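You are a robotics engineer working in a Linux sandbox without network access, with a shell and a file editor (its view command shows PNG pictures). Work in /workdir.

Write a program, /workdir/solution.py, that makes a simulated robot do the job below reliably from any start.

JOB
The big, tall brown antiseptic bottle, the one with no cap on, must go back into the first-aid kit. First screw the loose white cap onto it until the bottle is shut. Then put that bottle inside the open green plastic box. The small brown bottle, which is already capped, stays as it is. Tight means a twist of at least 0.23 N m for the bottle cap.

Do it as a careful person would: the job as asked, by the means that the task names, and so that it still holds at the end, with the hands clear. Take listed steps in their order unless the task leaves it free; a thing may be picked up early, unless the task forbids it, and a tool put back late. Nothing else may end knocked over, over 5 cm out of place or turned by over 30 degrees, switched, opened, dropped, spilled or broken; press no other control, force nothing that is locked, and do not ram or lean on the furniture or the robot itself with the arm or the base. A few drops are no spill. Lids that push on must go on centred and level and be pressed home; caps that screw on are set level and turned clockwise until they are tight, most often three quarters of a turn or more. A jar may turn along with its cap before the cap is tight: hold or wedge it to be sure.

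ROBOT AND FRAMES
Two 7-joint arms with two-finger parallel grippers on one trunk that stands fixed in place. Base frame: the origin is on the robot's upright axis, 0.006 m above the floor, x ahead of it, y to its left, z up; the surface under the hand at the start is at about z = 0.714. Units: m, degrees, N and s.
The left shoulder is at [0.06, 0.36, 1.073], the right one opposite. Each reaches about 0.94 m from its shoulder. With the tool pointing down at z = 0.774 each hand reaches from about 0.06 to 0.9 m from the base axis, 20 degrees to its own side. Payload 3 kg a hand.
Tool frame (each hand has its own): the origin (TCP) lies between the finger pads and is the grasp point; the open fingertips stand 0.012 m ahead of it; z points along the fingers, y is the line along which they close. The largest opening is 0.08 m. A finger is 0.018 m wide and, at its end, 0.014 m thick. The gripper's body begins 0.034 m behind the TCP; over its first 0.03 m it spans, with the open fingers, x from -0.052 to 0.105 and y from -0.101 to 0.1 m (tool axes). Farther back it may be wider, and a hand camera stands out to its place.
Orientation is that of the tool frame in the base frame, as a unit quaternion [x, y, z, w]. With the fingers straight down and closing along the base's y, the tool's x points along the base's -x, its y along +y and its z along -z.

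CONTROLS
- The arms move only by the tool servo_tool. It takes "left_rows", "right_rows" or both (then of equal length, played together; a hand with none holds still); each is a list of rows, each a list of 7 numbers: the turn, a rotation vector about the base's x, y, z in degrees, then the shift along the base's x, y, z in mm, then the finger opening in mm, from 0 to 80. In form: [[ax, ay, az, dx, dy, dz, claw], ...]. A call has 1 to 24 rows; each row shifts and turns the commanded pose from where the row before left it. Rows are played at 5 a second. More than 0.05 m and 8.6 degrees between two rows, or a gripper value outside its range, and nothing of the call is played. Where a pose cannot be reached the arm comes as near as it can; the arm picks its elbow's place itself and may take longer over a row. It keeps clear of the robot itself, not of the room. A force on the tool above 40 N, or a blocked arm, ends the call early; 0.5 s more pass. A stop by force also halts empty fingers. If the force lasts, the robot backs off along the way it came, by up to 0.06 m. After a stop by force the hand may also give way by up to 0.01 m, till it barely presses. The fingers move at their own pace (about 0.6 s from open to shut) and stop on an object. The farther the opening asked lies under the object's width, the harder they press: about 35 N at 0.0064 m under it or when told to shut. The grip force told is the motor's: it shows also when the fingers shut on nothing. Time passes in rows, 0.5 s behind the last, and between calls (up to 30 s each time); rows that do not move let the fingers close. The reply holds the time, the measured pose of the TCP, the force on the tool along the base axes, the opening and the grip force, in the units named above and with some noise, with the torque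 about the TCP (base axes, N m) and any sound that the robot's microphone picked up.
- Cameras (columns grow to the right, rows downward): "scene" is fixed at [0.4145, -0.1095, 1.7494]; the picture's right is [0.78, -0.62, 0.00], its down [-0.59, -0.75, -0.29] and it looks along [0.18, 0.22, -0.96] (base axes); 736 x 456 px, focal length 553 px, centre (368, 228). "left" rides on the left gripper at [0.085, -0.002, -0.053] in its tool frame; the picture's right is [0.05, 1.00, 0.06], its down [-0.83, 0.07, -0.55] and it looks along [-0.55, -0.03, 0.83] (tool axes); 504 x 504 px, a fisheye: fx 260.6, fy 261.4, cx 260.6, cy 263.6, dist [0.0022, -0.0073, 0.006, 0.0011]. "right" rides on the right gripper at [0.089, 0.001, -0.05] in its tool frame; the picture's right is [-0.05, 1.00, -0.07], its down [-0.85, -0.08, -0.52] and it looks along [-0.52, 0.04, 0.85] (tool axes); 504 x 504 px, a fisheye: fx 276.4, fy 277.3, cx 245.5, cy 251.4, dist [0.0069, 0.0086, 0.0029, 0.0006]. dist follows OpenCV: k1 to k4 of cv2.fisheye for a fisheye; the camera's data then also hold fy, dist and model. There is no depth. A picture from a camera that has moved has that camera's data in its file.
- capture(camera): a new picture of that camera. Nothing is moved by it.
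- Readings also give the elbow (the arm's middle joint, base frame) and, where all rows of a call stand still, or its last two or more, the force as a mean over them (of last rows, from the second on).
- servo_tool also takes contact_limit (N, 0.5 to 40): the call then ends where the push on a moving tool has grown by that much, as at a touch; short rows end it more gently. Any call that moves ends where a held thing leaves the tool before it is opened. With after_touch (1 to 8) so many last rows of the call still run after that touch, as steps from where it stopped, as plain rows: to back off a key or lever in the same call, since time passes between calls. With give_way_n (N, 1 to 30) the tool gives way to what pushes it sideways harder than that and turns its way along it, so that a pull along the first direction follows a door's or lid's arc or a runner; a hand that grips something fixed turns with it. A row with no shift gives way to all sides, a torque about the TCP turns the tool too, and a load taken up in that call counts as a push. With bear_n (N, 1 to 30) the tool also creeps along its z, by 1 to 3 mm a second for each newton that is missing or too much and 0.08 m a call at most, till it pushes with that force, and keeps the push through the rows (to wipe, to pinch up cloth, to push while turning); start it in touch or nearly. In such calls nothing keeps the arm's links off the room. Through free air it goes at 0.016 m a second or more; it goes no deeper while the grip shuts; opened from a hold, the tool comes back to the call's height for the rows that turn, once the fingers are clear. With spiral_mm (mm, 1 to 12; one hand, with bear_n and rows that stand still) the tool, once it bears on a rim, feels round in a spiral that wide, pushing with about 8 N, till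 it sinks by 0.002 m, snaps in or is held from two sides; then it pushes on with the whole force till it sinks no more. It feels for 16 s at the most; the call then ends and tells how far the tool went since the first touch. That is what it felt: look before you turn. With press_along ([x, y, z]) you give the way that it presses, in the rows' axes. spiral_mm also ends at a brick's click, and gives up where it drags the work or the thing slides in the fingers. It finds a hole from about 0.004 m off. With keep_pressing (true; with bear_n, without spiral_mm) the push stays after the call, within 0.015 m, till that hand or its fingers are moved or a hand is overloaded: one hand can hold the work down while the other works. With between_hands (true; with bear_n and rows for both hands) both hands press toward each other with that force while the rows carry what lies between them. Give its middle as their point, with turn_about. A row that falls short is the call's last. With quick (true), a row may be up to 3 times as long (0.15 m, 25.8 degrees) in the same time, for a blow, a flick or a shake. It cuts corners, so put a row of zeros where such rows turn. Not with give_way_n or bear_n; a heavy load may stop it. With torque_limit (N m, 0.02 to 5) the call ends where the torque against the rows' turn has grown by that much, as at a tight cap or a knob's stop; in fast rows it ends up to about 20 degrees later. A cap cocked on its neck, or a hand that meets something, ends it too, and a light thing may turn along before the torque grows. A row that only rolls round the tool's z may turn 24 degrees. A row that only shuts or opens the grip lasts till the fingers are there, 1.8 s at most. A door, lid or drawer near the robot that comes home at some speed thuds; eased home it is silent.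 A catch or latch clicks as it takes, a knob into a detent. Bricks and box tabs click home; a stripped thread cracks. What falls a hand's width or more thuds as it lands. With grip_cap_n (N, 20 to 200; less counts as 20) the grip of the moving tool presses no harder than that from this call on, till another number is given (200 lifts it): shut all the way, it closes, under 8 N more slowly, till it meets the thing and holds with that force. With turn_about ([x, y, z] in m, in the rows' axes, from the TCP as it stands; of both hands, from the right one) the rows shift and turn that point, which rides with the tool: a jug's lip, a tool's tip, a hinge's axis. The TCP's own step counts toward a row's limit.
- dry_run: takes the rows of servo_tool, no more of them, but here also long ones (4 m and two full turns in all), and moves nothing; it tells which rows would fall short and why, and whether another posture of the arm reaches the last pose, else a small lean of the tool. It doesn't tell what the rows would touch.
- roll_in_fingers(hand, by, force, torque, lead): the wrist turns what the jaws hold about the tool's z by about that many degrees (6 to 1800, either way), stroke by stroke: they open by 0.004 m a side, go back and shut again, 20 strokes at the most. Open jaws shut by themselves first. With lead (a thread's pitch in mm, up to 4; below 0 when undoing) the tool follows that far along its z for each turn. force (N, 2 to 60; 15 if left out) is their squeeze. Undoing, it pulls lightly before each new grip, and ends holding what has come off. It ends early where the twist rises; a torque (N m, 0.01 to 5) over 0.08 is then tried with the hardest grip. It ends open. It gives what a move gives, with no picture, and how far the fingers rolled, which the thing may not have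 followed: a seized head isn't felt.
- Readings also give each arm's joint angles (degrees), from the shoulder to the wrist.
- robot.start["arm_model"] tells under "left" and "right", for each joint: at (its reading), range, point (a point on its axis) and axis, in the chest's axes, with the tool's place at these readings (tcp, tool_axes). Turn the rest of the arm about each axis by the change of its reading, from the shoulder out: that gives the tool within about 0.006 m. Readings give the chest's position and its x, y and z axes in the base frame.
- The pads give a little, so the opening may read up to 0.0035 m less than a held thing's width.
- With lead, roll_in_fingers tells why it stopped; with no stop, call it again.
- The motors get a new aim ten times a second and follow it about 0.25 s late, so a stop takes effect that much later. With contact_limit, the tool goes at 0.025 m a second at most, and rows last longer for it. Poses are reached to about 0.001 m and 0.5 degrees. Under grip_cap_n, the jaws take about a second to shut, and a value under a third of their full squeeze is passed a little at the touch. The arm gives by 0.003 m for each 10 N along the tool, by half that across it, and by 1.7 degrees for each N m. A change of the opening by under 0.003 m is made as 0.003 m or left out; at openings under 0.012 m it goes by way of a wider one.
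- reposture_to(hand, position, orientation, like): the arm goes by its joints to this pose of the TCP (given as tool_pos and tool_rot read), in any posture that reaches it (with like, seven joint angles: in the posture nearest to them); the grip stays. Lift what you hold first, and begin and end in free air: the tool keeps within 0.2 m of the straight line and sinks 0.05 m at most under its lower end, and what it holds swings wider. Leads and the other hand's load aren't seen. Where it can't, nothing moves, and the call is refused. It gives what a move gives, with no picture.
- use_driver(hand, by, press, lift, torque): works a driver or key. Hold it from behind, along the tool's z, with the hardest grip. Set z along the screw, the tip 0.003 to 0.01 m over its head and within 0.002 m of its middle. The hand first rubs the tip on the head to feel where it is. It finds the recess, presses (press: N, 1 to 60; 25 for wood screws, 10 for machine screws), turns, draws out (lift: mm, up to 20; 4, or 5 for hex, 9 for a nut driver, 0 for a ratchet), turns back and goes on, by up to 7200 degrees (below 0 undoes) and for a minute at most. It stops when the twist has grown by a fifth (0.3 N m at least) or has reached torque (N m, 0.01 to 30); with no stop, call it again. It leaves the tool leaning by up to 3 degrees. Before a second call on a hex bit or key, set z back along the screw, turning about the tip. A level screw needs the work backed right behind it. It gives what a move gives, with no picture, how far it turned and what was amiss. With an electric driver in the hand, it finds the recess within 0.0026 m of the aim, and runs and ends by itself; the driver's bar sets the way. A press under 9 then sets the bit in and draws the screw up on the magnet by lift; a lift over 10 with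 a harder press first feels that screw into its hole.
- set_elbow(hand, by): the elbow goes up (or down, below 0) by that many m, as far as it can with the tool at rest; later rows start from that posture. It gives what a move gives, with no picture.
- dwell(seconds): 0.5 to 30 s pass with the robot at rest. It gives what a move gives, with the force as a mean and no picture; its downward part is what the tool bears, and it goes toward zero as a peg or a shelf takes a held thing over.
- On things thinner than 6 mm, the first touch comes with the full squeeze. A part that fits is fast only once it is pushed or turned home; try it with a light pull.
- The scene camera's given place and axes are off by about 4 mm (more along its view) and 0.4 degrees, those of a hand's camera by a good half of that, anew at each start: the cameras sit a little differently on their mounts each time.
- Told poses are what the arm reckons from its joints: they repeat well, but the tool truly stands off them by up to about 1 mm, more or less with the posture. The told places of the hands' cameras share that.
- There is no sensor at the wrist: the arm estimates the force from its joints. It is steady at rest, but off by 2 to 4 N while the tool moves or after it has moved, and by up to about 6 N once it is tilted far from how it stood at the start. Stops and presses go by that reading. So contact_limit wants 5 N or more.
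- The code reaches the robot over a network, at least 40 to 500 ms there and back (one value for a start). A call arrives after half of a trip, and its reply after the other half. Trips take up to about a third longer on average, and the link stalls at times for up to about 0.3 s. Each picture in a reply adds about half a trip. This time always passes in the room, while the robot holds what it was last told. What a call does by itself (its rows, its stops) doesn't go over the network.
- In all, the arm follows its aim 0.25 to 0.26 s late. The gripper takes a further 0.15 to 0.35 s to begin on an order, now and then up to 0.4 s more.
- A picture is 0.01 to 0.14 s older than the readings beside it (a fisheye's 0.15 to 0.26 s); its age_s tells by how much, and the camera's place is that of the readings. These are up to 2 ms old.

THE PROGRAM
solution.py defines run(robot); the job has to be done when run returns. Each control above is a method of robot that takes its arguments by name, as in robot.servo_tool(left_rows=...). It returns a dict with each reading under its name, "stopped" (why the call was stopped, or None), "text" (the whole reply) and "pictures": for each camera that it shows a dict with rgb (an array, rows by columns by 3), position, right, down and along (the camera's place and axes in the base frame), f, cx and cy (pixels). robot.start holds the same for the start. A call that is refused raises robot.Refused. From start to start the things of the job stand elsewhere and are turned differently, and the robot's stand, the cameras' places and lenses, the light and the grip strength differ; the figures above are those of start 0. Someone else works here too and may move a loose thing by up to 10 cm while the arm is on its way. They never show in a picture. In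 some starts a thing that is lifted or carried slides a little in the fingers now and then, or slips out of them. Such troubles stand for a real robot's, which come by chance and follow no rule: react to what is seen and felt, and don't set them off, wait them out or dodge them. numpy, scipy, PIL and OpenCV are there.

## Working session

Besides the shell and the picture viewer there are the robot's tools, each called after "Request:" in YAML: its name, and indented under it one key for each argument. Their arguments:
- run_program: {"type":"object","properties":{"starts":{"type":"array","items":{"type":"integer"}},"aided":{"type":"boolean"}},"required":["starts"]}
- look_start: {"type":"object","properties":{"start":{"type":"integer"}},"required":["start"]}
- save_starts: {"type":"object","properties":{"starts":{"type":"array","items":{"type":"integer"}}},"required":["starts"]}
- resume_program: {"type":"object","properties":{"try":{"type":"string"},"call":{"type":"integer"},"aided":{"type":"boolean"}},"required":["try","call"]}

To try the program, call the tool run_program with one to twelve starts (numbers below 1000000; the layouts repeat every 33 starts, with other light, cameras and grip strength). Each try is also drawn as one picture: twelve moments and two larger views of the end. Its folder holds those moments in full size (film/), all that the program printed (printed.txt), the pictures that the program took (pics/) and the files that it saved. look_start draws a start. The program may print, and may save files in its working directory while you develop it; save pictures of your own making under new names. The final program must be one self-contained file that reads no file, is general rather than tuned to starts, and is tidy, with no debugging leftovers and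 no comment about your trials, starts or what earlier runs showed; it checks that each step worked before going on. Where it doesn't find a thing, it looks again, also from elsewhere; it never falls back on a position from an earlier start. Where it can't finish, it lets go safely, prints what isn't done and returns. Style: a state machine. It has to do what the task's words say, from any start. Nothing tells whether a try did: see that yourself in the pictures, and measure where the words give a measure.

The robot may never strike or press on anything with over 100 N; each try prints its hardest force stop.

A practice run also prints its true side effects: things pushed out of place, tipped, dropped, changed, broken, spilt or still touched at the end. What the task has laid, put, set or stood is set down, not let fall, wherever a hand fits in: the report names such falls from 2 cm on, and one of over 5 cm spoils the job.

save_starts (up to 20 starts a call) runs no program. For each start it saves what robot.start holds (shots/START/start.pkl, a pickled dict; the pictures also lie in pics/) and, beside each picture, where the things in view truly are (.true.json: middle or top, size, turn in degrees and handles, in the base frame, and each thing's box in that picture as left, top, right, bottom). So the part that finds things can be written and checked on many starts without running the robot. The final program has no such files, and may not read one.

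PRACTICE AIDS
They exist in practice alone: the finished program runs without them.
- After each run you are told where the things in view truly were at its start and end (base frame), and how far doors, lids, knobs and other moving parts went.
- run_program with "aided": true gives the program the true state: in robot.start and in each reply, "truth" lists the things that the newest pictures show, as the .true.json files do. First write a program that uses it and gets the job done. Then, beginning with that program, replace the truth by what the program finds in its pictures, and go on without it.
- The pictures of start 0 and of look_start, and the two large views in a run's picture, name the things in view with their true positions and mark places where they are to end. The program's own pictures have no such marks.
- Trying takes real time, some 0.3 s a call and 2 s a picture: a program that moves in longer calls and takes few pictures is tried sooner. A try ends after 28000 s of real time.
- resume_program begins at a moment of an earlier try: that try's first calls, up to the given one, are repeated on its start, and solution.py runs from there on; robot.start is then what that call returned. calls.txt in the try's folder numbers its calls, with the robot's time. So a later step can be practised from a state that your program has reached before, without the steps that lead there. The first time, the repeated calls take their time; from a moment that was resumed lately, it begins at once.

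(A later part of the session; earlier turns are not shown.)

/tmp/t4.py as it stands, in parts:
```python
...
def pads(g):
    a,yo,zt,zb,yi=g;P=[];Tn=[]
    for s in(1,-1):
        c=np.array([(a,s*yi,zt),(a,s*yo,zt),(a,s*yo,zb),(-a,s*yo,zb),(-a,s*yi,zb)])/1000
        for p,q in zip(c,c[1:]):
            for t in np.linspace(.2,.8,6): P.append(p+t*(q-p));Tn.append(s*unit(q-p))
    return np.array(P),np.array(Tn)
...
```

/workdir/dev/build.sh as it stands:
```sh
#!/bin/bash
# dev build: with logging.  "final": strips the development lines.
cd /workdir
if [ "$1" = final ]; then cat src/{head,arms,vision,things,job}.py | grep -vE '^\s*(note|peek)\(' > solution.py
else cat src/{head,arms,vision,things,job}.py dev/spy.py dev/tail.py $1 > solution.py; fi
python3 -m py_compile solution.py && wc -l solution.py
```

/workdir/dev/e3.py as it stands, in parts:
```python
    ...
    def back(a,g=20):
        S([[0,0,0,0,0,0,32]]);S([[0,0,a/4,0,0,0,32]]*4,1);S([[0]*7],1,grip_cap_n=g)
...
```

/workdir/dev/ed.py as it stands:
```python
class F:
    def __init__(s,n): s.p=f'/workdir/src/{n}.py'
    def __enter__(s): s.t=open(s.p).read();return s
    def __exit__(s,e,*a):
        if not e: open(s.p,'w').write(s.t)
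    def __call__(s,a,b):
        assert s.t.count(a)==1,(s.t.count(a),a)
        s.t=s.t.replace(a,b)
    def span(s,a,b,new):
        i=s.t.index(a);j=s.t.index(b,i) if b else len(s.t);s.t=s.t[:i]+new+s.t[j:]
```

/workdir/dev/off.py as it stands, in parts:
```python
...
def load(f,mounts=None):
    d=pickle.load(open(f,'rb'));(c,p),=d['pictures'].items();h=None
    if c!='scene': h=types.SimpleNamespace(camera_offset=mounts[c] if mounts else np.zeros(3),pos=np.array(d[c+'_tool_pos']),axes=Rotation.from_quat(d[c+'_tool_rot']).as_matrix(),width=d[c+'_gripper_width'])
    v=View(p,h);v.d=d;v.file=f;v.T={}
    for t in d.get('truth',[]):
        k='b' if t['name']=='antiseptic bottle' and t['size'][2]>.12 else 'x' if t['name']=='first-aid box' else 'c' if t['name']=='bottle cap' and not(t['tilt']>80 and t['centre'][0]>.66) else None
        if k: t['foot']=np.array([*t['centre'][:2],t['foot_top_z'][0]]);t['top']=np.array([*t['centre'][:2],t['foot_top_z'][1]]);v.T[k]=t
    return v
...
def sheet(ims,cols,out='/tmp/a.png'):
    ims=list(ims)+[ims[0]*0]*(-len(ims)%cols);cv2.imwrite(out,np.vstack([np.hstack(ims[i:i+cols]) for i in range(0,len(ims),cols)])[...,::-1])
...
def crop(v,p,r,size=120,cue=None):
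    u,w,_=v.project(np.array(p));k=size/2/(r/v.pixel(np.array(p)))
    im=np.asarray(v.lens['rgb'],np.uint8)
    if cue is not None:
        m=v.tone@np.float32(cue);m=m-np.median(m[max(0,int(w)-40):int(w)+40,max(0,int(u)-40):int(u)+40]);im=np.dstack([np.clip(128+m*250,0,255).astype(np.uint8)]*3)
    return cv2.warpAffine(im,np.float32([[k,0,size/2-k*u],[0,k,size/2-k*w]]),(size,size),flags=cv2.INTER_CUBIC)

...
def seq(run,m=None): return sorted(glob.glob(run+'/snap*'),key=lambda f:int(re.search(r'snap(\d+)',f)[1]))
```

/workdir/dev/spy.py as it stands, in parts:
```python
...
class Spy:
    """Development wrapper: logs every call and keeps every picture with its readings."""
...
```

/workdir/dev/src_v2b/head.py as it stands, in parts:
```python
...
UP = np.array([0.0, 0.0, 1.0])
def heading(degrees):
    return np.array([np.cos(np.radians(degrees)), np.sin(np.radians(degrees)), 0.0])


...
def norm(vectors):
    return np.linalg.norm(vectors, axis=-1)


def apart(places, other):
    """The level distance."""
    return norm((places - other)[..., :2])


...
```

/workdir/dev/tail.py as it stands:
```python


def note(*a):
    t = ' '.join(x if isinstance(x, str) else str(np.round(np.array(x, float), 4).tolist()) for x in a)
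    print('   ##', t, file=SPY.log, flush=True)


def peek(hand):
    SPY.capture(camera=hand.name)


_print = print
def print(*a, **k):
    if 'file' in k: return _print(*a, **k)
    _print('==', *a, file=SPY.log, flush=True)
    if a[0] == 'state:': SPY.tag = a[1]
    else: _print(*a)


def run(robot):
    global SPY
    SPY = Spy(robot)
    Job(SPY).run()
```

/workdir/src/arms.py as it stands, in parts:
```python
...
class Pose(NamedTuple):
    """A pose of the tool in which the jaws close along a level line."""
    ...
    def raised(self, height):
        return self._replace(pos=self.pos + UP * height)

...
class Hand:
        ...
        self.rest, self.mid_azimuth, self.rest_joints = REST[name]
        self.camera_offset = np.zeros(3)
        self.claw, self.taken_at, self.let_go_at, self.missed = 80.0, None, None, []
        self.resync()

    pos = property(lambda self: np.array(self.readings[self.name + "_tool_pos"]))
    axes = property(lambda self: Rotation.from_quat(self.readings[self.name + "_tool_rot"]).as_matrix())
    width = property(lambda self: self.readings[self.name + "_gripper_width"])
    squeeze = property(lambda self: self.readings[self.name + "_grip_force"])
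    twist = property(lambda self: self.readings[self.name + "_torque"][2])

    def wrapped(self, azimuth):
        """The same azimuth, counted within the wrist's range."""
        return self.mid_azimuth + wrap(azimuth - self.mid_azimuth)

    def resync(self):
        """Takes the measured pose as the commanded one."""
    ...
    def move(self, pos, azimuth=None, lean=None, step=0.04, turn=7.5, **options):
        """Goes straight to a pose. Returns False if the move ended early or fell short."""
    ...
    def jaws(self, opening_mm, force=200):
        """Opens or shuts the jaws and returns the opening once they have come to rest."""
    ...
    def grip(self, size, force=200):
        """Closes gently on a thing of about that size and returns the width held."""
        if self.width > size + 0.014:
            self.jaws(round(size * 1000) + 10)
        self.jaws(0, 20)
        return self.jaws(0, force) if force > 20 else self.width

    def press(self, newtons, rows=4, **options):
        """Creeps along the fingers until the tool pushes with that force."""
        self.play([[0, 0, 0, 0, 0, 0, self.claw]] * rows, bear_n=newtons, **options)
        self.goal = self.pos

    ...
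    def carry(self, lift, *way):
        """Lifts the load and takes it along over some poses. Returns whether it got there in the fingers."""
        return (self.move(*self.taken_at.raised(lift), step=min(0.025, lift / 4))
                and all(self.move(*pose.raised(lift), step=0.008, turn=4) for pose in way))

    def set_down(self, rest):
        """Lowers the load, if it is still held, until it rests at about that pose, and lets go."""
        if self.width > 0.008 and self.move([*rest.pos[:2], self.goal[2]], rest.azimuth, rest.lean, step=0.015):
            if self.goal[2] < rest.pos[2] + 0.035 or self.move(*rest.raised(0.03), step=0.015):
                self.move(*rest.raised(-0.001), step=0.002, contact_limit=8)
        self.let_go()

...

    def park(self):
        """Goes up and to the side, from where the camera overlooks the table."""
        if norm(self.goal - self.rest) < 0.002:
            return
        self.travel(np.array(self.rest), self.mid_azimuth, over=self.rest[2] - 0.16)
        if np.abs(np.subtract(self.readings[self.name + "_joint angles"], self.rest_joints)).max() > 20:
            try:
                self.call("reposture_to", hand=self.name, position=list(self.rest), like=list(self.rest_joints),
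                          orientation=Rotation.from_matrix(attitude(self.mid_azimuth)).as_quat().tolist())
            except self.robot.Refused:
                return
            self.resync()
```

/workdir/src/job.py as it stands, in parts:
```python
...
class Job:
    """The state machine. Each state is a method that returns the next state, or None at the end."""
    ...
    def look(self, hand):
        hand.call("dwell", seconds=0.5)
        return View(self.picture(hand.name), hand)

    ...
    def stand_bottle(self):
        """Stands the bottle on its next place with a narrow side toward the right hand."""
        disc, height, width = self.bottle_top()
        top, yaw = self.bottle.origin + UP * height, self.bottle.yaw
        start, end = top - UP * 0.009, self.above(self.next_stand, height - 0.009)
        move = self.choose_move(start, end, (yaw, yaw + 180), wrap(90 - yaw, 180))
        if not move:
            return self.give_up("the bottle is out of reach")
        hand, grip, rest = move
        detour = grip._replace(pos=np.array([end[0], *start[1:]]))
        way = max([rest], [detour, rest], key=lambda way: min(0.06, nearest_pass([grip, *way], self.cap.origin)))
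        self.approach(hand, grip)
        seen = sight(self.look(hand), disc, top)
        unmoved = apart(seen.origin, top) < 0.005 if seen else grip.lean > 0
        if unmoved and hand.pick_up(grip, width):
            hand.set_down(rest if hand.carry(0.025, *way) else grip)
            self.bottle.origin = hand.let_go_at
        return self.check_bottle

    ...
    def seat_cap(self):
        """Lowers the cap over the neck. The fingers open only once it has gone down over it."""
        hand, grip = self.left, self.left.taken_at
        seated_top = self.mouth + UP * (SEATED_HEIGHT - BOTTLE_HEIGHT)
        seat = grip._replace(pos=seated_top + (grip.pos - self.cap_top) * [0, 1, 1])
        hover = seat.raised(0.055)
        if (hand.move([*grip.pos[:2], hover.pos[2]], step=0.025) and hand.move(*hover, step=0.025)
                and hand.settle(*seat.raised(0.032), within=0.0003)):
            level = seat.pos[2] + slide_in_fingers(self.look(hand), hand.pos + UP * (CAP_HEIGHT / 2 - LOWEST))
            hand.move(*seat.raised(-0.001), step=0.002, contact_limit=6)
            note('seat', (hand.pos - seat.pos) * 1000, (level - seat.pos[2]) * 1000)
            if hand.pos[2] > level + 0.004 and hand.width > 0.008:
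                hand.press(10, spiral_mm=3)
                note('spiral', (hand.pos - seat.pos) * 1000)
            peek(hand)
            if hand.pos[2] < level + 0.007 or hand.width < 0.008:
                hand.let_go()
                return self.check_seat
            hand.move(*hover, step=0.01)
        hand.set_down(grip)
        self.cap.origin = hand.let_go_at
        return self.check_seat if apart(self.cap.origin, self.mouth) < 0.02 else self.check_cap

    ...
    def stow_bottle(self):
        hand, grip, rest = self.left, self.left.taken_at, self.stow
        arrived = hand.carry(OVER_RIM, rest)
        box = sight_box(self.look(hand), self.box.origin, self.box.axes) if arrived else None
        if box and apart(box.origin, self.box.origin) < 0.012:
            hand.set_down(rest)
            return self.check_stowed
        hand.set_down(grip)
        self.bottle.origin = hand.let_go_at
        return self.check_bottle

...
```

Request:
resume_program:
  try: "024_start2009"
  call: 267
  aided: true

```text
start 2009: the program ran to its end; ended at 472 s after 19 calls; force stops 0; side effects: antiseptic big/cap is still touched; picture: runs/025_start2009/film.png
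truly, at the start (base frame, m): antiseptic bottle middle [0.45, -0.289, 0.795], turned 113.0 degrees; first-aid box middle [0.847, -0.026, 0.766], turned -92.0 degrees; bottle cap middle [0.596, 0.026, 0.74], turned -106.0 degrees; tablet strip middle [0.738, 0.095, 0.732], turned 2.0 degrees; bottle cap middle [0.767, 0.021, 0.744], turned -2.0 degrees; antiseptic bottle middle [0.765, -0.022, 0.745], turned -2.0 degrees; plaster pack middle [0.704, -0.137, 0.734], turned -121.0 degrees; short tablet strip middle [0.788, 0.034, 0.748], turned 88.0 degrees; tablet strip middle [0.712, -0.143, 0.742], turned -121.0 degrees; tape spool middle [0.798, 0.116, 0.741], turned 88.0 degrees; cut tablet strip middle [0.799, 0.006, 0.735], turned -92.0 degrees; cotton wool wad middle [0.814, 0.066, 0.738]
truly, at the end (base frame, m): antiseptic bottle middle [0.439, 0.013, 0.807], turned 89.0 degrees; first-aid box middle [0.847, -0.026, 0.766], turned -92.0 degrees; bottle cap middle [0.438, 0.012, 0.866], turned -105.0 degrees; plaster pack middle [0.704, -0.137, 0.734], turned -121.0 degrees; tablet strip middle [0.738, 0.095, 0.732], turned 2.0 degrees; tablet strip middle [0.712, -0.143, 0.742], turned -121.0 degrees; bottle cap middle [0.767, 0.021, 0.744], turned -2.0 degrees; antiseptic bottle middle [0.765, -0.022, 0.745], turned -2.0 degrees; short tablet strip middle [0.788, 0.034, 0.748], turned 88.0 degrees; cut tablet strip middle [0.799, 0.006, 0.735], turned -92.0 degrees; tape spool middle [0.798, 0.116, 0.741], turned 88.0 degrees; cotton wool wad middle [0.814, 0.066, 0.738]; vitamin strip middle [0.824, -0.038, 0.735], turned -91.0 degrees; medicine spoon middle [0.815, -0.077, 0.736], turned -90.0 degrees; eye drop carton middle [0.838, 0.108, 0.745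], turned -94.0 degrees; empty foil wrapper middle [0.849, -0.057, 0.738], its own corners [[0.817, -0.049, 0.738], [0.825, -0.079, 0.739], [0.881, -0.064, 0.737], [0.873, -0.034, 0.736]], 100% lying open
```

```bash
cd /workdir && grep -v dwell runs/025_start2009/log.txt | cut -c1-260; R=runs/025_start2009; python3 - <<'P'
exec(open('/workdir/dev/off.py').read())
V=[load(f) for f in seq('runs/025_start2009')]
sheet([crop(v,v.tool_pos,0.05,330) for v in V],3)
P
```

```text
2 capture 1 right open [('ant', [0.44, 0.013, 0.795], 89.0, 1), ('bot', [0.438, 0.013, 0.854], -105.0, 1)]
3 451.4 servo r {} [0.4503, 0.0122, 0.8681] F [0.2, 0.0, -3.0] Tz -0.07 0.16 w 0.0469 0.0 q [41, 17, 2, 129, 0, 32, -45] 
5 capture 2 right up [('ant', [0.44, 0.013, 0.807], 89.0, 2), ('bot', [0.438, 0.013, 0.866], -105.0, 2)]
6 456.2 servo r {'contact': 10} [0.4504, 0.0127, 0.8562] F [-0.6, -0.4, -0.4] Tz -0.01 0.18 w 0.0469 0.0 q [41, 18, 2, 129, 0, 31, -45] ["stopped in row 10 (right hand): the force on the tool changed by as much as was asked; the commanded pose now lies on the 
8 capture 3 right down [('ant', [0.44, 0.014, 0.795], 89.0, 2), ('bot', [0.439, 0.013, 0.854], -105.0, 2)]
9 459.6 servo r {} [0.4498, 0.0118, 0.8679] F [0.3, -1.8, -2.6] Tz -0.04 0.18 w 0.0469 0.1 q [41, 16, 2, 130, 0, 32, -45] 
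11 capture 4 right up2 [('ant', [0.439, 0.013, 0.807], 89.0, 1), ('bot', [0.438, 0.013, 0.866], -105.0, 1)]
12 463.1 servo r {} [0.4499, 0.0118, 0.8563] F [0.0, 0.5, 0.7] Tz 0.01 0.18 w 0.0469 0.1 q [41, 18, 2, 130, -1, 31, -45] 
13 465.3 servo r {'grip_ca': 20} [0.4499, 0.0118, 0.8563] F [0.1, 0.6, 1.3] Tz 0.01 0.17 w 0.0229 17.5 q [41, 18, 2, 129, 0, 31, -45] 
14 466.8 servo r {'grip_ca': 200} [0.4499, 0.0117, 0.8562] F [0.2, 0.6, 1.0] Tz 0.01 0.16 w 0.0469 0.0 q [41, 18, 2, 129, 0, 31, -45] 
16 capture 5 right regrip [('ant', [0.441, 0.013, 0.796], 89.0, 3), ('bot', [0.438, 0.012, 0.855], -105.0, 2)]
17 470.3 servo r {} [0.4497, 0.0116, 0.8683] F [-0.2, -0.2, -1.3] Tz -0.03 0.17 w 0.0469 0.1 q [40, 16, 2, 129, 0, 33, -45] 
19 capture 6 right up3 [('ant', [0.439, 0.013, 0.807], 89.0, 1), ('bot', [0.438, 0.012, 0.866], -105.0, 1)]
```

View /tmp/a.png

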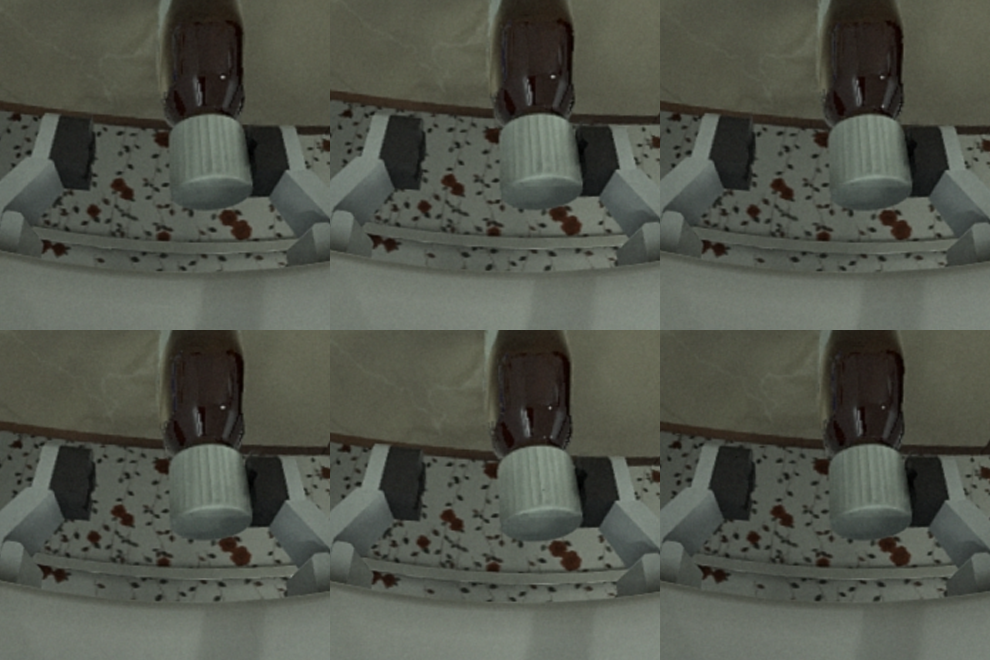

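```bash
cd /workdir && for r in runs/0{13,14,17,18,19,22,23,24}_*; do awk '/state: stow_bottle/{print prev} {prev=$0}' $r/log.txt | grep -o " w [0-9.]* [0-9.]*" | awk '{printf "%s/%s ", $2*1000,$3}'; done; echo; cat > dev/stick.py <<'P'


def run(robot):
    global SPY
    SPY = Spy(robot)
    j = Job(SPY); h = j.right; h.claw = 0.0; p = h.goal.copy()
    def off(tag):
        SPY.tag = tag; j.look(h)
        c = min((t for t in SPY.last['truth'] if t['name'] == 'bottle cap'), key=lambda t: norm(t['centre'] - h.pos))
        d = apart(np.array(c['centre']), h.pos); note(tag, d); return d > 0.005
    for f in (25, 28, 31, 34, 200, 200, 200):
        h.jaws(0, 20); h.jaws(0, f)
        h.move(p + UP * 0.025, step=0.006); h.move(p + UP * 0.025 + heading(90) * 0.1, step=0.008); h.move(p + UP * 0.025, step=0.008)
        h.move(p - UP * 0.001, step=0.002, contact_limit=8)
        h.jaws(47)
        if off(f'f{f}'): break
P
dev/build.sh dev/stick.py
```

```text
23/28.5 22.9/29.9 22.9/43.5 23/29.6 23/36.5 22.7/40.9 22.9/29.6 23.2/28.2 23.2/36.6 22.9/41.8 23/43.8 23/30.3 23/36.1 23/36.2 22.7/35.6 23/41.3 22.9/29.9 23.1/31.9 22.7/34.8 23/27.6 23/34.9 22.9/30.2 22.8/27.8 22.7/43.5 22.9/41.1 22.9/30.7 22.9/31.1 22.9/30.4 23/40.6 22.8/37.1 22.7/43.9 23.1/27.7 22.9/28.1 23/29.0 22.8/30.0 22.9/43.7 22.8/33.7 23/24.9 22.9/34.0 23/26.0 23.2/28.0 22.9/40.0 23/25.7 23/32.0 23.2/30.7 22.9/22.7 23/44.5 23/24.5 23/26.3 22.8/25.7 22.8/31.1 23.1/32.1 22.6/35.6 22.8/35.7 22.9/31.7 
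1306 solution.py
```

Request:
resume_program:
  try: "024_start2009"
  call: 260
  aided: true

```text
start 2009: the program ran to its end; ended at 450 s after 9 calls; force stops 0; side effects: antiseptic big/cap is still touched; picture: runs/026_start2009/film.png
truly, at the start (base frame, m): antiseptic bottle middle [0.45, -0.289, 0.795], turned 113.0 degrees; first-aid box middle [0.847, -0.026, 0.766], turned -92.0 degrees; bottle cap middle [0.596, 0.026, 0.74], turned -106.0 degrees; tablet strip middle [0.738, 0.095, 0.732], turned 2.0 degrees; bottle cap middle [0.767, 0.021, 0.744], turned -2.0 degrees; antiseptic bottle middle [0.765, -0.022, 0.745], turned -2.0 degrees; plaster pack middle [0.704, -0.137, 0.734], turned -121.0 degrees; short tablet strip middle [0.788, 0.034, 0.748], turned 88.0 degrees; tablet strip middle [0.712, -0.143, 0.742], turned -121.0 degrees; tape spool middle [0.798, 0.116, 0.741], turned 88.0 degrees; cut tablet strip middle [0.799, 0.006, 0.735], turned -92.0 degrees; cotton wool wad middle [0.814, 0.066, 0.738]
truly, at the end (base frame, m): antiseptic bottle middle [0.445, -0.196, 0.796], turned 87.0 degrees; first-aid box middle [0.847, -0.026, 0.766], turned -92.0 degrees; bottle cap middle [0.439, -0.196, 0.855], turned -106.0 degrees; plaster pack middle [0.704, -0.137, 0.734], turned -121.0 degrees; tablet strip middle [0.712, -0.143, 0.742], turned -121.0 degrees; antiseptic bottle middle [0.765, -0.022, 0.745], turned -2.0 degrees; tube cap middle [0.821, -0.194, 0.739], turned 4.0 degrees; ointment tube middle [0.818, -0.158, 0.734], turned 4.0 degrees; bottle cap middle [0.767, 0.021, 0.744], turned -2.0 degrees; medicine spoon middle [0.815, -0.077, 0.736], turned -90.0 degrees; cut tablet strip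 middle [0.799, 0.006, 0.735], turned -92.0 degrees; short tablet strip middle [0.788, 0.034, 0.748], turned 88.0 degrees; vitamin strip middle [0.824, -0.038, 0.735], turned -91.0 degrees; tablet strip middle [0.738, 0.095, 0.732], turned 2.0 degrees; crepe bandage middle [0.871, -0.15, 0.751]; empty foil wrapper middle [0.849, -0.057, 0.738], its own corners [[0.817, -0.049, 0.738], [0.825, -0.079, 0.739], [0.881, -0.064, 0.737], [0.873, -0.034, 0.736]], 100% lying open
```

```bash
cd /workdir && cat > dev/stick.py <<'P'


def run(robot):
    global SPY
    SPY = Spy(robot)
    j = Job(SPY); h = j.right; h.claw = 0.0; p = h.goal.copy(); az = h.azimuth
    def stuck(tag):
        h.move(p + UP * 0.006, az, 0, step=0.004)
        SPY.tag = tag; j.look(h)
        c = min((t for t in SPY.last['truth'] if t['name'] == 'bottle cap'), key=lambda t: norm(t['centre'] - h.pos))
        h.move(p, step=0.003)
        return c['centre'][2] > 0.858
    h.jaws(47)
    if not stuck('first'): return
    h.press(8); h.move(h.goal, az + 40); h.move(h.goal, az - 40)
    if not stuck('twist'): return
    for f in (15, 22, 30):
        h.press(f, rows=8)
        if not stuck(f'press{f}'): return
    h.press(8); h.move(h.goal, az, 8); h.move(h.goal, az, -8)
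    if not stuck('lean'): return
P
dev/build.sh dev/stick.py
```

```text
1311 solution.py
```

Request:
resume_program:
  try: "024_start2009"
  call: 260
  aided: true

```text
start 2009: the program ran to its end; ended at 450 s after 12 calls; force stops 0; side effects: the hand isn't clear of antiseptic big/cap; picture: runs/027_start2009/film.png
truly, at the start (base frame, m): antiseptic bottle middle [0.45, -0.289, 0.795], turned 113.0 degrees; first-aid box middle [0.847, -0.026, 0.766], turned -92.0 degrees; bottle cap middle [0.596, 0.026, 0.74], turned -106.0 degrees; tablet strip middle [0.738, 0.095, 0.732], turned 2.0 degrees; bottle cap middle [0.767, 0.021, 0.744], turned -2.0 degrees; antiseptic bottle middle [0.765, -0.022, 0.745], turned -2.0 degrees; plaster pack middle [0.704, -0.137, 0.734], turned -121.0 degrees; short tablet strip middle [0.788, 0.034, 0.748], turned 88.0 degrees; tablet strip middle [0.712, -0.143, 0.742], turned -121.0 degrees; tape spool middle [0.798, 0.116, 0.741], turned 88.0 degrees; cut tablet strip middle [0.799, 0.006, 0.735], turned -92.0 degrees; cotton wool wad middle [0.814, 0.066, 0.738]
truly, at the end (base frame, m): antiseptic bottle middle [0.439, -0.196, 0.795], turned 91.0 degrees; first-aid box middle [0.847, -0.026, 0.766], turned -92.0 degrees; bottle cap middle [0.439, -0.196, 0.854], turned -102.0 degrees; plaster pack middle [0.704, -0.137, 0.734], turned -121.0 degrees; tablet strip middle [0.712, -0.143, 0.742], turned -121.0 degrees; antiseptic bottle middle [0.765, -0.022, 0.745], turned -2.0 degrees; tube cap middle [0.821, -0.194, 0.739], turned 4.0 degrees; ointment tube middle [0.818, -0.158, 0.734], turned 4.0 degrees; bottle cap middle [0.767, 0.021, 0.744], turned -2.0 degrees; medicine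 spoon middle [0.815, -0.077, 0.736], turned -90.0 degrees; cut tablet strip middle [0.799, 0.006, 0.735], turned -92.0 degrees; short tablet strip middle [0.788, 0.034, 0.748], turned 88.0 degrees; vitamin strip middle [0.824, -0.038, 0.735], turned -91.0 degrees; tablet strip middle [0.738, 0.095, 0.732], turned 2.0 degrees; crepe bandage middle [0.871, -0.15, 0.751]; empty foil wrapper middle [0.849, -0.057, 0.738], its own corners [[0.817, -0.049, 0.738], [0.825, -0.079, 0.739], [0.881, -0.064, 0.737], [0.873, -0.034, 0.736]], 100% lying open
```

```bash
cd /workdir && grep -v dwell runs/027_start2009/log.txt | sed 's/ q \[[^]]*\]//' | cut -c1-230
```

```text
1 432.6 servo r {'grip_ca': 200} [0.4505, -0.1969, 0.8563] F [-0.1, 0.0, 0.7] Tz 0.15 0.16 w 0.047 0.2 
2 433.9 servo r {} [0.4505, -0.1971, 0.8615] F [1.2, 0.4, -1.2] Tz -0.05 0.17 w 0.047 0.0 
4 capture 1 right first [('ant', [0.439, -0.196, 0.8], 87.0, 0), ('bot', [0.438, -0.196, 0.859], -106.0, 0)]
5 437.3 servo r {} [0.4507, -0.1971, 0.8563] F [1.7, -0.4, 2.3] Tz 0.07 0.15 w 0.047 0.1 
6 439.0 servo r {'bear_n': 8} [0.451, -0.1969, 0.8564] F [0.2, -0.6, 8.3] Tz -0.04 0.15 w 0.047 0.1 
7 441.1 servo r {} [0.4504, -0.1966, 0.8534] F [0.9, 0.1, 1.1] Tz 0.03 0.15 w 0.047 0.1 
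8 444.1 servo r {} [0.4505, -0.1967, 0.8536] F [0.7, 0.1, -0.7] Tz 0.06 0.15 w 0.047 0.0 
9 446.2 servo r {} [0.4504, -0.1971, 0.8598] F [0.4, -0.1, -1.5] Tz 0.03 0.15 w 0.047 0.0 
11 capture 2 right twist [('ant', [0.439, -0.196, 0.795], 91.0, 0), ('bot', [0.439, -0.196, 0.854], -102.0, 0)]
12 449.6 servo r {} [0.4505, -0.1969, 0.8541] F [0.7, -1.1, 2.7] Tz 0.1 0.17 w 0.047 0.0 
```

```bash
cd /workdir && cat > dev/stick.py <<'P'


def run(robot):
    global SPY
    SPY = Spy(robot)
    j = Job(SPY); h = j.right; h.claw = 0.0; p = h.goal.copy(); az = h.azimuth
    def stuck(tag):
        h.move(p + UP * 0.007, step=0.004)
        SPY.tag = tag; j.look(h)
        c = min((t for t in SPY.last['truth'] if t['name'] == 'bottle cap'), key=lambda t: norm(t['centre'] - h.pos))
        h.move(p, az, step=0.003)
        return c['centre'][2] > 0.858
    h.jaws(47)
    h.move(p - UP * 0.002); h.move(h.goal, az - 12, turn=4)
    if not stuck('twist-12'): return
    h.move(p - UP * 0.002); h.move(h.goal, az + 12, turn=4)
    if not stuck('twist+12'): return
    h.move(p - UP * 0.003); h.move(h.goal, az + 24, turn=4)
    if not stuck('twist+24'): return
P
dev/build.sh dev/stick.py
```

```text
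1309 solution.py
```

Request:
resume_program:
  try: "024_start2009"
  call: 260
  aided: true

```text
start 2009: the program ran to its end; ended at 456 s after 19 calls; force stops 0; side effects: antiseptic big/cap is still touched; picture: runs/028_start2009/film.png
truly, at the start (base frame, m): antiseptic bottle middle [0.45, -0.289, 0.795], turned 113.0 degrees; first-aid box middle [0.847, -0.026, 0.766], turned -92.0 degrees; bottle cap middle [0.596, 0.026, 0.74], turned -106.0 degrees; tablet strip middle [0.738, 0.095, 0.732], turned 2.0 degrees; bottle cap middle [0.767, 0.021, 0.744], turned -2.0 degrees; antiseptic bottle middle [0.765, -0.022, 0.745], turned -2.0 degrees; plaster pack middle [0.704, -0.137, 0.734], turned -121.0 degrees; short tablet strip middle [0.788, 0.034, 0.748], turned 88.0 degrees; tablet strip middle [0.712, -0.143, 0.742], turned -121.0 degrees; tape spool middle [0.798, 0.116, 0.741], turned 88.0 degrees; cut tablet strip middle [0.799, 0.006, 0.735], turned -92.0 degrees; cotton wool wad middle [0.814, 0.066, 0.738]
truly, at the end (base frame, m): antiseptic bottle middle [0.438, -0.199, 0.795], turned 106.0 degrees; first-aid box middle [0.847, -0.026, 0.766], turned -92.0 degrees; bottle cap middle [0.439, -0.198, 0.854], turned -88.0 degrees; plaster pack middle [0.704, -0.137, 0.734], turned -121.0 degrees; tablet strip middle [0.712, -0.143, 0.742], turned -121.0 degrees; antiseptic bottle middle [0.765, -0.022, 0.745], turned -2.0 degrees; tube cap middle [0.821, -0.194, 0.739], turned 4.0 degrees; ointment tube middle [0.818, -0.158, 0.734], turned 4.0 degrees; bottle cap middle [0.767, 0.021, 0.744], turned -2.0 degrees; medicine spoon middle [0.815, -0.077, 0.736], turned -90.0 degrees; cut tablet strip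 middle [0.799, 0.006, 0.735], turned -92.0 degrees; short tablet strip middle [0.788, 0.034, 0.748], turned 88.0 degrees; vitamin strip middle [0.824, -0.038, 0.735], turned -91.0 degrees; tablet strip middle [0.738, 0.095, 0.732], turned 2.0 degrees; crepe bandage middle [0.871, -0.15, 0.751]; empty foil wrapper middle [0.849, -0.057, 0.738], its own corners [[0.817, -0.049, 0.738], [0.825, -0.079, 0.739], [0.881, -0.064, 0.737], [0.873, -0.034, 0.736]], 100% lying open
```

```bash
cd /workdir && grep -v dwell runs/028_start2009/log.txt | sed 's/ q \[[^]]*\]//' | cut -c1-230
```

```text
1 432.6 servo r {'grip_ca': 200} [0.4505, -0.1969, 0.8563] F [-0.1, 0.0, 0.7] Tz 0.15 0.16 w 0.047 0.2 
2 433.7 servo r {} [0.451, -0.1967, 0.8564] F [0.7, 0.2, 5.0] Tz 0.14 0.18 w 0.047 0.0 
3 435.1 servo r {} [0.4512, -0.1963, 0.8566] F [-0.8, -1.7, 7.5] Tz -0.04 0.16 w 0.0471 0.0 
4 436.6 servo r {} [0.45, -0.1969, 0.8624] F [2.8, 0.2, 0.1] Tz 0.11 0.15 w 0.047 0.1 
6 capture 1 right twist-12 [('ant', [0.439, -0.193, 0.801], 75.0, 1), ('bot', [0.438, -0.193, 0.86], -118.0, 1)]
7 440.0 servo r {} [0.4505, -0.1964, 0.8563] F [1.8, -1.3, 1.9] Tz 0.01 0.14 w 0.047 0.1 
8 441.1 servo r {} [0.451, -0.196, 0.8562] F [1.4, -1.2, 6.1] Tz 0.04 0.15 w 0.047 0.1 
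9 442.7 servo r {} [0.4506, -0.1955, 0.8563] F [-1.7, -0.1, 7.3] Tz -0.03 0.13 w 0.0472 0.9 
10 444.2 servo r {} [0.4505, -0.197, 0.8624] F [0.5, -0.4, -3.1] Tz 0.03 0.12 w 0.047 0.2 
12 capture 2 right twist+12 [('ant', [0.439, -0.198, 0.801], 99.0, 1), ('bot', [0.439, -0.199, 0.86], -94.0, 1)]
13 447.6 servo r {} [0.4508, -0.1967, 0.8563] F [-0.4, 0.0, 2.7] Tz 0.03 0.11 w 0.047 0.1 
14 448.7 servo r {} [0.4513, -0.1963, 0.8562] F [-0.3, 0.0, 7.7] Tz 0.01 0.12 w 0.047 0.0 
15 450.8 servo r {} [0.4498, -0.1968, 0.8524] F [0.9, -0.6, 2.0] Tz 0.01 0.13 w 0.047 0.0 
16 452.3 servo r {} [0.4504, -0.1969, 0.8629] F [0.9, 0.3, 1.4] Tz 0.02 0.19 w 0.047 0.2 
18 capture 3 right twist+24 [('ant', [0.437, -0.199, 0.795], 106.0, 1), ('bot', [0.438, -0.199, 0.854], -88.0, 1)]
19 455.8 servo r {} [0.4504, -0.1968, 0.8558] F [0.9, 0.1, 2.5] Tz -0.06 0.19 w 0.047 0.1 
```

```bash
cd /workdir && cat > /tmp/e.py <<'P'
exec(open('/workdir/dev/ed.py').read())
with F('arms') as f:
    f.span('    def set_down(','    def park(','''    def set_down(self, rest, tall=False):
        """Lowers the load, if it is still held, until it rests at about that pose, and lets go."""
        if not self.empty and self.move([*rest.pos[:2], self.goal[2]], rest.azimuth, rest.lean, step=0.015):
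            if self.goal[2] < rest.pos[2] + 0.035 or self.move(*rest.raised(0.03), step=0.015):
                self.move(*rest.raised(-0.001), step=0.002, contact_limit=8)
        self.let_go(tall and not self.empty)

    def let_go(self, tall=False):
        """Opens the jaws and draws back. A tall thing leaves room to feel whether it has come off the pads."""
        if self.taken_at and self.empty:
            print(f"The load has slipped out of the {self.name} hand.")
        self.let_go_at = self.pos
        self.jaws(min(80, round(self.width * 1000) + 24))
        if tall:
            self.work_loose()
        self.move(self.goal - self.goal_axes[:, 2] * 0.06, step=0.015)
        self.claw, self.taken_at = 80.0, None

    def work_loose(self):
        """A standing thing that clings to a pad keeps the open hand from sinking: it is turned until it comes off."""
        lower, azimuth = self.pos - UP * 0.004, self.azimuth
        for turn in (0, *(25, -25) * 4):
            self.move(lower, azimuth + turn)
            note('sunk', (lower[2] + 0.004 - self.pos[2]) * 1000)
            if self.pos[2] < lower[2] + 0.0025:
                break

''')
    f('''    squeeze = property''','''    empty = property(lambda self: self.width < 0.015)
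    squeeze = property''')
with F('job') as f:
    f('hand.set_down(rest if hand.carry(0.025, *way) else grip)','hand.set_down(rest if hand.carry(0.025, *way) else grip, tall=True)')
    f('''            hand.set_down(rest)
            return self.check_stowed
        hand.set_down(grip)
''','''            hand.set_down(rest, tall=True)
            return self.check_stowed
        hand.set_down(grip, tall=True)
''')
    f('level + 0.004 and hand.width > 0.008','level + 0.004 and not hand.empty')
    f('level + 0.007 or hand.width < 0.008','level + 0.007 or hand.empty')
P
python3 /tmp/e.py; grep -h "left the tool" runs/0{1,2}*/log.txt | grep -o " w [0-9.]* [0-9.]*" | awk '{printf "%s/%s ", $2*1000,$3}'; echo; grep -A4 -h "^389 \|^440 " runs/024_start2009/log.txt | sed 's/ q \[[^]]*\]//' | cut -c1-200
cat > dev/stick.py <<'P'


def run(robot):
    global SPY
    SPY = Spy(robot)
    j = Job(SPY); h = j.right; h.claw = 0.0
    h.taken_at = grip = Pose(h.pos, h.azimuth)
    h.jaws(0); rest = grip._replace(pos=grip.pos + heading(90) * 0.1)
    h.carry(0.025, rest); h.set_down(rest, tall=True); h.park()
P
dev/build.sh dev/stick.py
```

```text
0/0.2 0/28.2 0/27.1 0/24.0 0/24.2 1.2/0.0 0.8/0.2 12.7/0.0 2.7/0.0 0/24.3 0/24.2 0/3.6 0/3.4 13/0.1 5.9/0.1 5.3/0.0 0/23.4 0/15.0 0/12.6 0/7.7 5/0.0 0/25.4 0/22.1 6.6/0.0 13.2/0.1 3/0.1 13.1/0.0 0/25.2 0/25.0 13.3/0.1 
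389 662.8 servo r {} [0.2902, -0.5872, 0.8801] F [-1.0, -1.0, -0.3] Tz -0.14 0.24 w 0.0132 0.1 ['stopped in row 7 (right hand): the held thing left the tool; the commanded pose is now the measured one
390 664.5 servo r {} [0.2784, -0.6347, 0.88] F [0.7, 1.8, -0.3] Tz 0.06 0.27 w 0.0 26.4 
391 668.1 servo r {'contact': 8} [0.2785, -0.6344, 0.8538] F [0.0, 0.8, 1.2] Tz 0.07 0.38 w 0.0 26.9 
== The load has slipped out of the right hand.
392 669.4 servo r {'grip_ca': 200} [0.2785, -0.6345, 0.8537] F [0.2, 0.5, 0.9] Tz 0.07 0.39 w 0.024 0.1 
--
440 740.1 servo r {} [0.3071, -0.5278, 0.8822] F [0.7, -1.5, -0.5] Tz -0.04 0.17 w 0.0131 0.0 ['stopped in row 5 (right hand): the held thing left the tool; the commanded pose is now the measured one'
441 741.2 servo r {} [0.3071, -0.5279, 0.8819] F [-0.2, -0.7, -1.0] Tz -0.09 0.17 w 0.0 26.3 
442 743.1 servo r {'contact': 8} [0.3077, -0.5287, 0.8775] F [0.0, -0.4, 1.1] Tz -0.07 0.18 w 0.0 26.6 ["stopped in row 5 (right hand): the force on the tool changed by as much as was asked; the comma
== The load has slipped out of the right hand.
443 744.6 servo r {'grip_ca': 200} [0.3071, -0.5279, 0.8776] F [1.5, -0.9, -0.1] Tz -0.1 0.19 w 0.024 0.0 
1312 solution.py
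```

Request:
resume_program:
  try: "024_start2009"
  call: 260

```text
start 2009: the program ran to its end; ended at 471 s after 19 calls; force stops 0; side effects: antiseptic big/cap is still touched; picture: runs/029_start2009/film.png
truly, at the start (base frame, m): antiseptic bottle middle [0.45, -0.289, 0.795], turned 113.0 degrees; first-aid box middle [0.847, -0.026, 0.766], turned -92.0 degrees; bottle cap middle [0.596, 0.026, 0.74], turned -106.0 degrees; tablet strip middle [0.738, 0.095, 0.732], turned 2.0 degrees; bottle cap middle [0.767, 0.021, 0.744], turned -2.0 degrees; antiseptic bottle middle [0.765, -0.022, 0.745], turned -2.0 degrees; plaster pack middle [0.704, -0.137, 0.734], turned -121.0 degrees; short tablet strip middle [0.788, 0.034, 0.748], turned 88.0 degrees; tablet strip middle [0.712, -0.143, 0.742], turned -121.0 degrees; tape spool middle [0.798, 0.116, 0.741], turned 88.0 degrees; cut tablet strip middle [0.799, 0.006, 0.735], turned -92.0 degrees; cotton wool wad middle [0.814, 0.066, 0.738]
truly, at the end (base frame, m): antiseptic bottle middle [0.532, -0.359, 1.058], turned 89.0 degrees; first-aid box middle [0.847, -0.026, 0.766], turned -92.0 degrees; bottle cap middle [0.531, -0.359, 1.117], turned -105.0 degrees
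```

```bash
cd /workdir && grep -v dwell runs/029_start2009/log.txt | sed 's/ q \[[^]]*\]//' | cut -c1-200
```

```text
1 432.7 servo r {'grip_ca': 200} [0.4505, -0.1969, 0.8564] F [-0.2, -0.2, 1.1] Tz 0.15 0.17 w 0.023 35.1 
2 434.6 servo r {} [0.4504, -0.197, 0.8809] F [-0.6, 1.2, -2.2] Tz -0.14 0.17 w 0.0229 35.6 
3 438.0 servo r {} [0.4501, -0.0972, 0.8804] F [0.5, -0.2, -1.6] Tz -0.03 0.13 w 0.0229 36.1 
4 439.1 servo r {} [0.45, -0.0972, 0.8813] F [0.4, -0.5, -1.5] Tz -0.01 0.13 w 0.0229 35.3 
5 442.8 servo r {'contact': 8} [0.4506, -0.0966, 0.8565] F [-1.7, -1.2, 3.5] Tz 0.21 0.11 w 0.0229 35.8 
6 444.2 servo r {'grip_ca': 200} [0.4507, -0.0965, 0.856] F [-2.2, -1.3, 4.2] Tz 0.21 0.09 w 0.0469 0.0 
7 445.3 servo r {} [0.4512, -0.0962, 0.8557] F [-2.7, -3.0, 9.5] Tz 0.22 0.1 w 0.047 0.3 
   ## sunk 0.3
8 447.0 servo r {} [0.4512, -0.0947, 0.8561] F [-1.5, 0.7, 13.1] Tz 0.14 0.08 w 0.047 0.9 
   ## sunk -0.1
9 449.5 servo r {} [0.451, -0.0964, 0.8562] F [-1.7, -2.9, 13.3] Tz 0.09 0.18 w 0.047 0.1 
   ## sunk -0.2
10 451.8 servo r {} [0.4511, -0.0944, 0.8568] F [-1.4, 3.2, 11.1] Tz 0.0 0.19 w 0.0471 0.5 
   ## sunk -0.8
11 454.1 servo r {} [0.4507, -0.0956, 0.8563] F [-3.5, -1.0, 14.1] Tz 0.13 0.2 w 0.0473 2.0 
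   ## sunk -0.3
12 456.4 servo r {} [0.4505, -0.0952, 0.8563] F [-3.0, 0.1, 11.6] Tz 0.07 0.19 w 0.0472 1.1 
   ## sunk -0.3
13 458.7 servo r {} [0.4507, -0.0961, 0.8561] F [-0.1, -1.4, 13.9] Tz 0.09 0.14 w 0.0471 0.5 
   ## sunk -0.1
14 460.9 servo r {} [0.45, -0.095, 0.8562] F [-3.0, 1.2, 12.0] Tz -0.11 0.11 w 0.0472 1.2 
   ## sunk -0.2
15 463.3 servo r {} [0.4508, -0.0955, 0.8562] F [-2.3, -1.2, 13.0] Tz -0.04 0.07 w 0.0473 1.9 
   ## sunk -0.2
16 465.0 servo r {} [0.451, -0.0963, 0.9114] F [0.1, -1.2, -2.0] Tz 0.01 0.07 w 0.0469 0.0 
17 466.2 servo r {} [0.4505, -0.0965, 0.959] F [1.9, 0.5, -2.3] Tz 0.03 0.1 w 0.0799 0.0 
18 468.9 servo r {} [0.5599, -0.3599, 1.1197] F [0.9, 1.5, 0.6] Tz -0.05 0.09 w 0.0799 0.0 
19 470.7 repos r {} [0.5598, -0.3599, 1.1197] F [0.0, -0.7, 0.1] Tz 0.0 0.11 w 0.0799 0.0 
```

```bash
cd /workdir && cat > /tmp/e.py <<'P'
exec(open('/workdir/dev/ed.py').read())
with F('arms') as f:
    f.span('    def work_loose(','    def park(','''    def work_loose(self):
        """A standing thing that clings to a pad keeps the open hand from sinking: it is rocked until it comes off."""
        lower = self.pos - UP * 0.004
        for aside in [0, *(0.008 * heading(self.azimuth + way) for way in (90, 270, 0, 180) * 2)]:
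            self.move(lower + aside, step=0.003)
            note('sunk', (lower[2] + 0.004 - self.pos[2]) * 1000)
            if self.pos[2] < lower[2] + 0.0025:
                break

''')
P
python3 /tmp/e.py; dev/build.sh dev/stick.py
```

```text
1312 solution.py
```

Request:
resume_program:
  try: "024_start2009"
  call: 260

```text
start 2009: the program ran to its end; ended at 468 s after 19 calls; force stops 0; side effects: antiseptic big/cap is still touched; picture: runs/030_start2009/film.png
truly, at the start (base frame, m): antiseptic bottle middle [0.45, -0.289, 0.795], turned 113.0 degrees; first-aid box middle [0.847, -0.026, 0.766], turned -92.0 degrees; bottle cap middle [0.596, 0.026, 0.74], turned -106.0 degrees; tablet strip middle [0.738, 0.095, 0.732], turned 2.0 degrees; bottle cap middle [0.767, 0.021, 0.744], turned -2.0 degrees; antiseptic bottle middle [0.765, -0.022, 0.745], turned -2.0 degrees; plaster pack middle [0.704, -0.137, 0.734], turned -121.0 degrees; short tablet strip middle [0.788, 0.034, 0.748], turned 88.0 degrees; tablet strip middle [0.712, -0.143, 0.742], turned -121.0 degrees; tape spool middle [0.798, 0.116, 0.741], turned 88.0 degrees; cut tablet strip middle [0.799, 0.006, 0.735], turned -92.0 degrees; cotton wool wad middle [0.814, 0.066, 0.738]
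truly, at the end (base frame, m): antiseptic bottle middle [0.533, -0.36, 1.058], turned 88.0 degrees; first-aid box middle [0.847, -0.026, 0.766], turned -92.0 degrees; bottle cap middle [0.532, -0.359, 1.117], turned -105.0 degrees
```

```bash
cd /workdir && grep -v dwell runs/030_start2009/log.txt | sed 's/ q \[[^]]*\]//' | cut -c1-200
```

```text
1 432.7 servo r {'grip_ca': 200} [0.4505, -0.1969, 0.8564] F [-0.2, -0.2, 1.1] Tz 0.15 0.17 w 0.023 35.1 
2 434.6 servo r {} [0.4504, -0.197, 0.8809] F [-0.6, 1.2, -2.2] Tz -0.14 0.17 w 0.0229 35.6 
3 438.0 servo r {} [0.4501, -0.0972, 0.8804] F [0.5, -0.2, -1.6] Tz -0.03 0.13 w 0.0229 36.1 
4 439.1 servo r {} [0.45, -0.0972, 0.8813] F [0.4, -0.5, -1.5] Tz -0.01 0.13 w 0.0229 35.3 
5 442.8 servo r {'contact': 8} [0.4506, -0.0965, 0.8565] F [-1.4, -1.7, 3.0] Tz 0.26 0.13 w 0.0229 35.8 
6 444.3 servo r {'grip_ca': 200} [0.4506, -0.0965, 0.856] F [-1.8, -1.8, 3.6] Tz 0.26 0.15 w 0.0469 0.0 
7 445.5 servo r {} [0.4514, -0.096, 0.8557] F [-2.8, -2.1, 10.2] Tz 0.18 0.13 w 0.047 0.3 
   ## sunk 0.3
8 447.1 servo r {} [0.4597, -0.0962, 0.8562] F [-1.3, -2.8, 13.5] Tz 0.18 0.12 w 0.0469 0.0 
   ## sunk -0.2
9 449.1 servo r {} [0.4432, -0.0959, 0.855] F [-0.1, 0.7, 8.8] Tz -0.02 0.14 w 0.047 0.7 
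   ## sunk 1.0
10 450.8 servo r {} [0.4509, -0.1033, 0.8557] F [0.4, 2.8, 11.7] Tz -0.17 0.14 w 0.047 0.3 
   ## sunk 0.3
11 452.9 servo r {} [0.4512, -0.0881, 0.8561] F [-0.3, -2.3, 12.5] Tz 0.05 0.2 w 0.047 1.2 
   ## sunk -0.1
12 454.6 servo r {} [0.4589, -0.0943, 0.8566] F [-1.4, 4.0, 10.7] Tz 0.04 0.21 w 0.047 0.4 
   ## sunk -0.6
13 456.7 servo r {} [0.4432, -0.094, 0.8552] F [1.4, 0.4, 9.5] Tz 0.17 0.21 w 0.047 0.1 
   ## sunk 0.8
14 458.4 servo r {} [0.4505, -0.1018, 0.8562] F [-1.2, 3.2, 11.3] Tz -0.09 0.22 w 0.047 0.1 
   ## sunk -0.2
15 460.5 servo r {} [0.4513, -0.0898, 0.8563] F [-3.3, -4.8, 14.1] Tz 0.11 0.2 w 0.0471 0.7 
   ## sunk -0.3
16 462.2 servo r {} [0.4508, -0.0884, 0.9113] F [-1.0, -0.3, -2.4] Tz -0.22 0.18 w 0.0469 0.0 
17 463.5 servo r {} [0.451, -0.0885, 0.9595] F [0.6, -0.2, -3.5] Tz -0.18 0.15 w 0.0799 0.0 
18 466.2 servo r {} [0.5601, -0.361, 1.1188] F [1.1, 1.2, -1.4] Tz 0.02 0.07 w 0.0799 0.0 
19 467.8 repos r {} [0.56, -0.3602, 1.1196] F [-1.3, -1.0, -0.3] Tz 0.03 0.15 w 0.0799 0.0 
```

```bash
cd /workdir && cat > /tmp/e.py <<'P'
exec(open('/workdir/dev/ed.py').read())
with F('arms') as f:
    f.span('    def work_loose(','    def park(','''    def work_loose(self):
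        """A standing thing that clings to a pad keeps the open hand from sinking: it is pushed and turned off."""
        start, azimuth = self.pos, self.azimuth
        for depth, turn in ((0.004, 0), (0.007, 0), (0.009, 0), (0.011, 0), *((0.009, 25), (0.009, -25)) * 3):
            self.move(start - UP * depth, azimuth + turn, step=0.004)
            note('sunk', (start[2] - self.pos[2]) * 1000)
            if self.pos[2] < start[2] - depth / 2:
                break

''')
P
python3 /tmp/e.py; dev/build.sh dev/stick.py
```

```text
1312 solution.py
```

Request:
resume_program:
  try: "024_start2009"
  call: 260

```text
start 2009: the program ran to its end; ended at 469 s after 20 calls; force stops 0; side effects: antiseptic big/cap is still touched; picture: runs/031_start2009/film.png
truly, at the start (base frame, m): antiseptic bottle middle [0.45, -0.289, 0.795], turned 113.0 degrees; first-aid box middle [0.847, -0.026, 0.766], turned -92.0 degrees; bottle cap middle [0.596, 0.026, 0.74], turned -106.0 degrees; tablet strip middle [0.738, 0.095, 0.732], turned 2.0 degrees; bottle cap middle [0.767, 0.021, 0.744], turned -2.0 degrees; antiseptic bottle middle [0.765, -0.022, 0.745], turned -2.0 degrees; plaster pack middle [0.704, -0.137, 0.734], turned -121.0 degrees; short tablet strip middle [0.788, 0.034, 0.748], turned 88.0 degrees; tablet strip middle [0.712, -0.143, 0.742], turned -121.0 degrees; tape spool middle [0.798, 0.116, 0.741], turned 88.0 degrees; cut tablet strip middle [0.799, 0.006, 0.735], turned -92.0 degrees; cotton wool wad middle [0.814, 0.066, 0.738]
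truly, at the end (base frame, m): antiseptic bottle middle [0.533, -0.359, 1.058], turned 89.0 degrees; first-aid box middle [0.847, -0.026, 0.766], turned -92.0 degrees; bottle cap middle [0.532, -0.359, 1.117], turned -105.0 degrees
```

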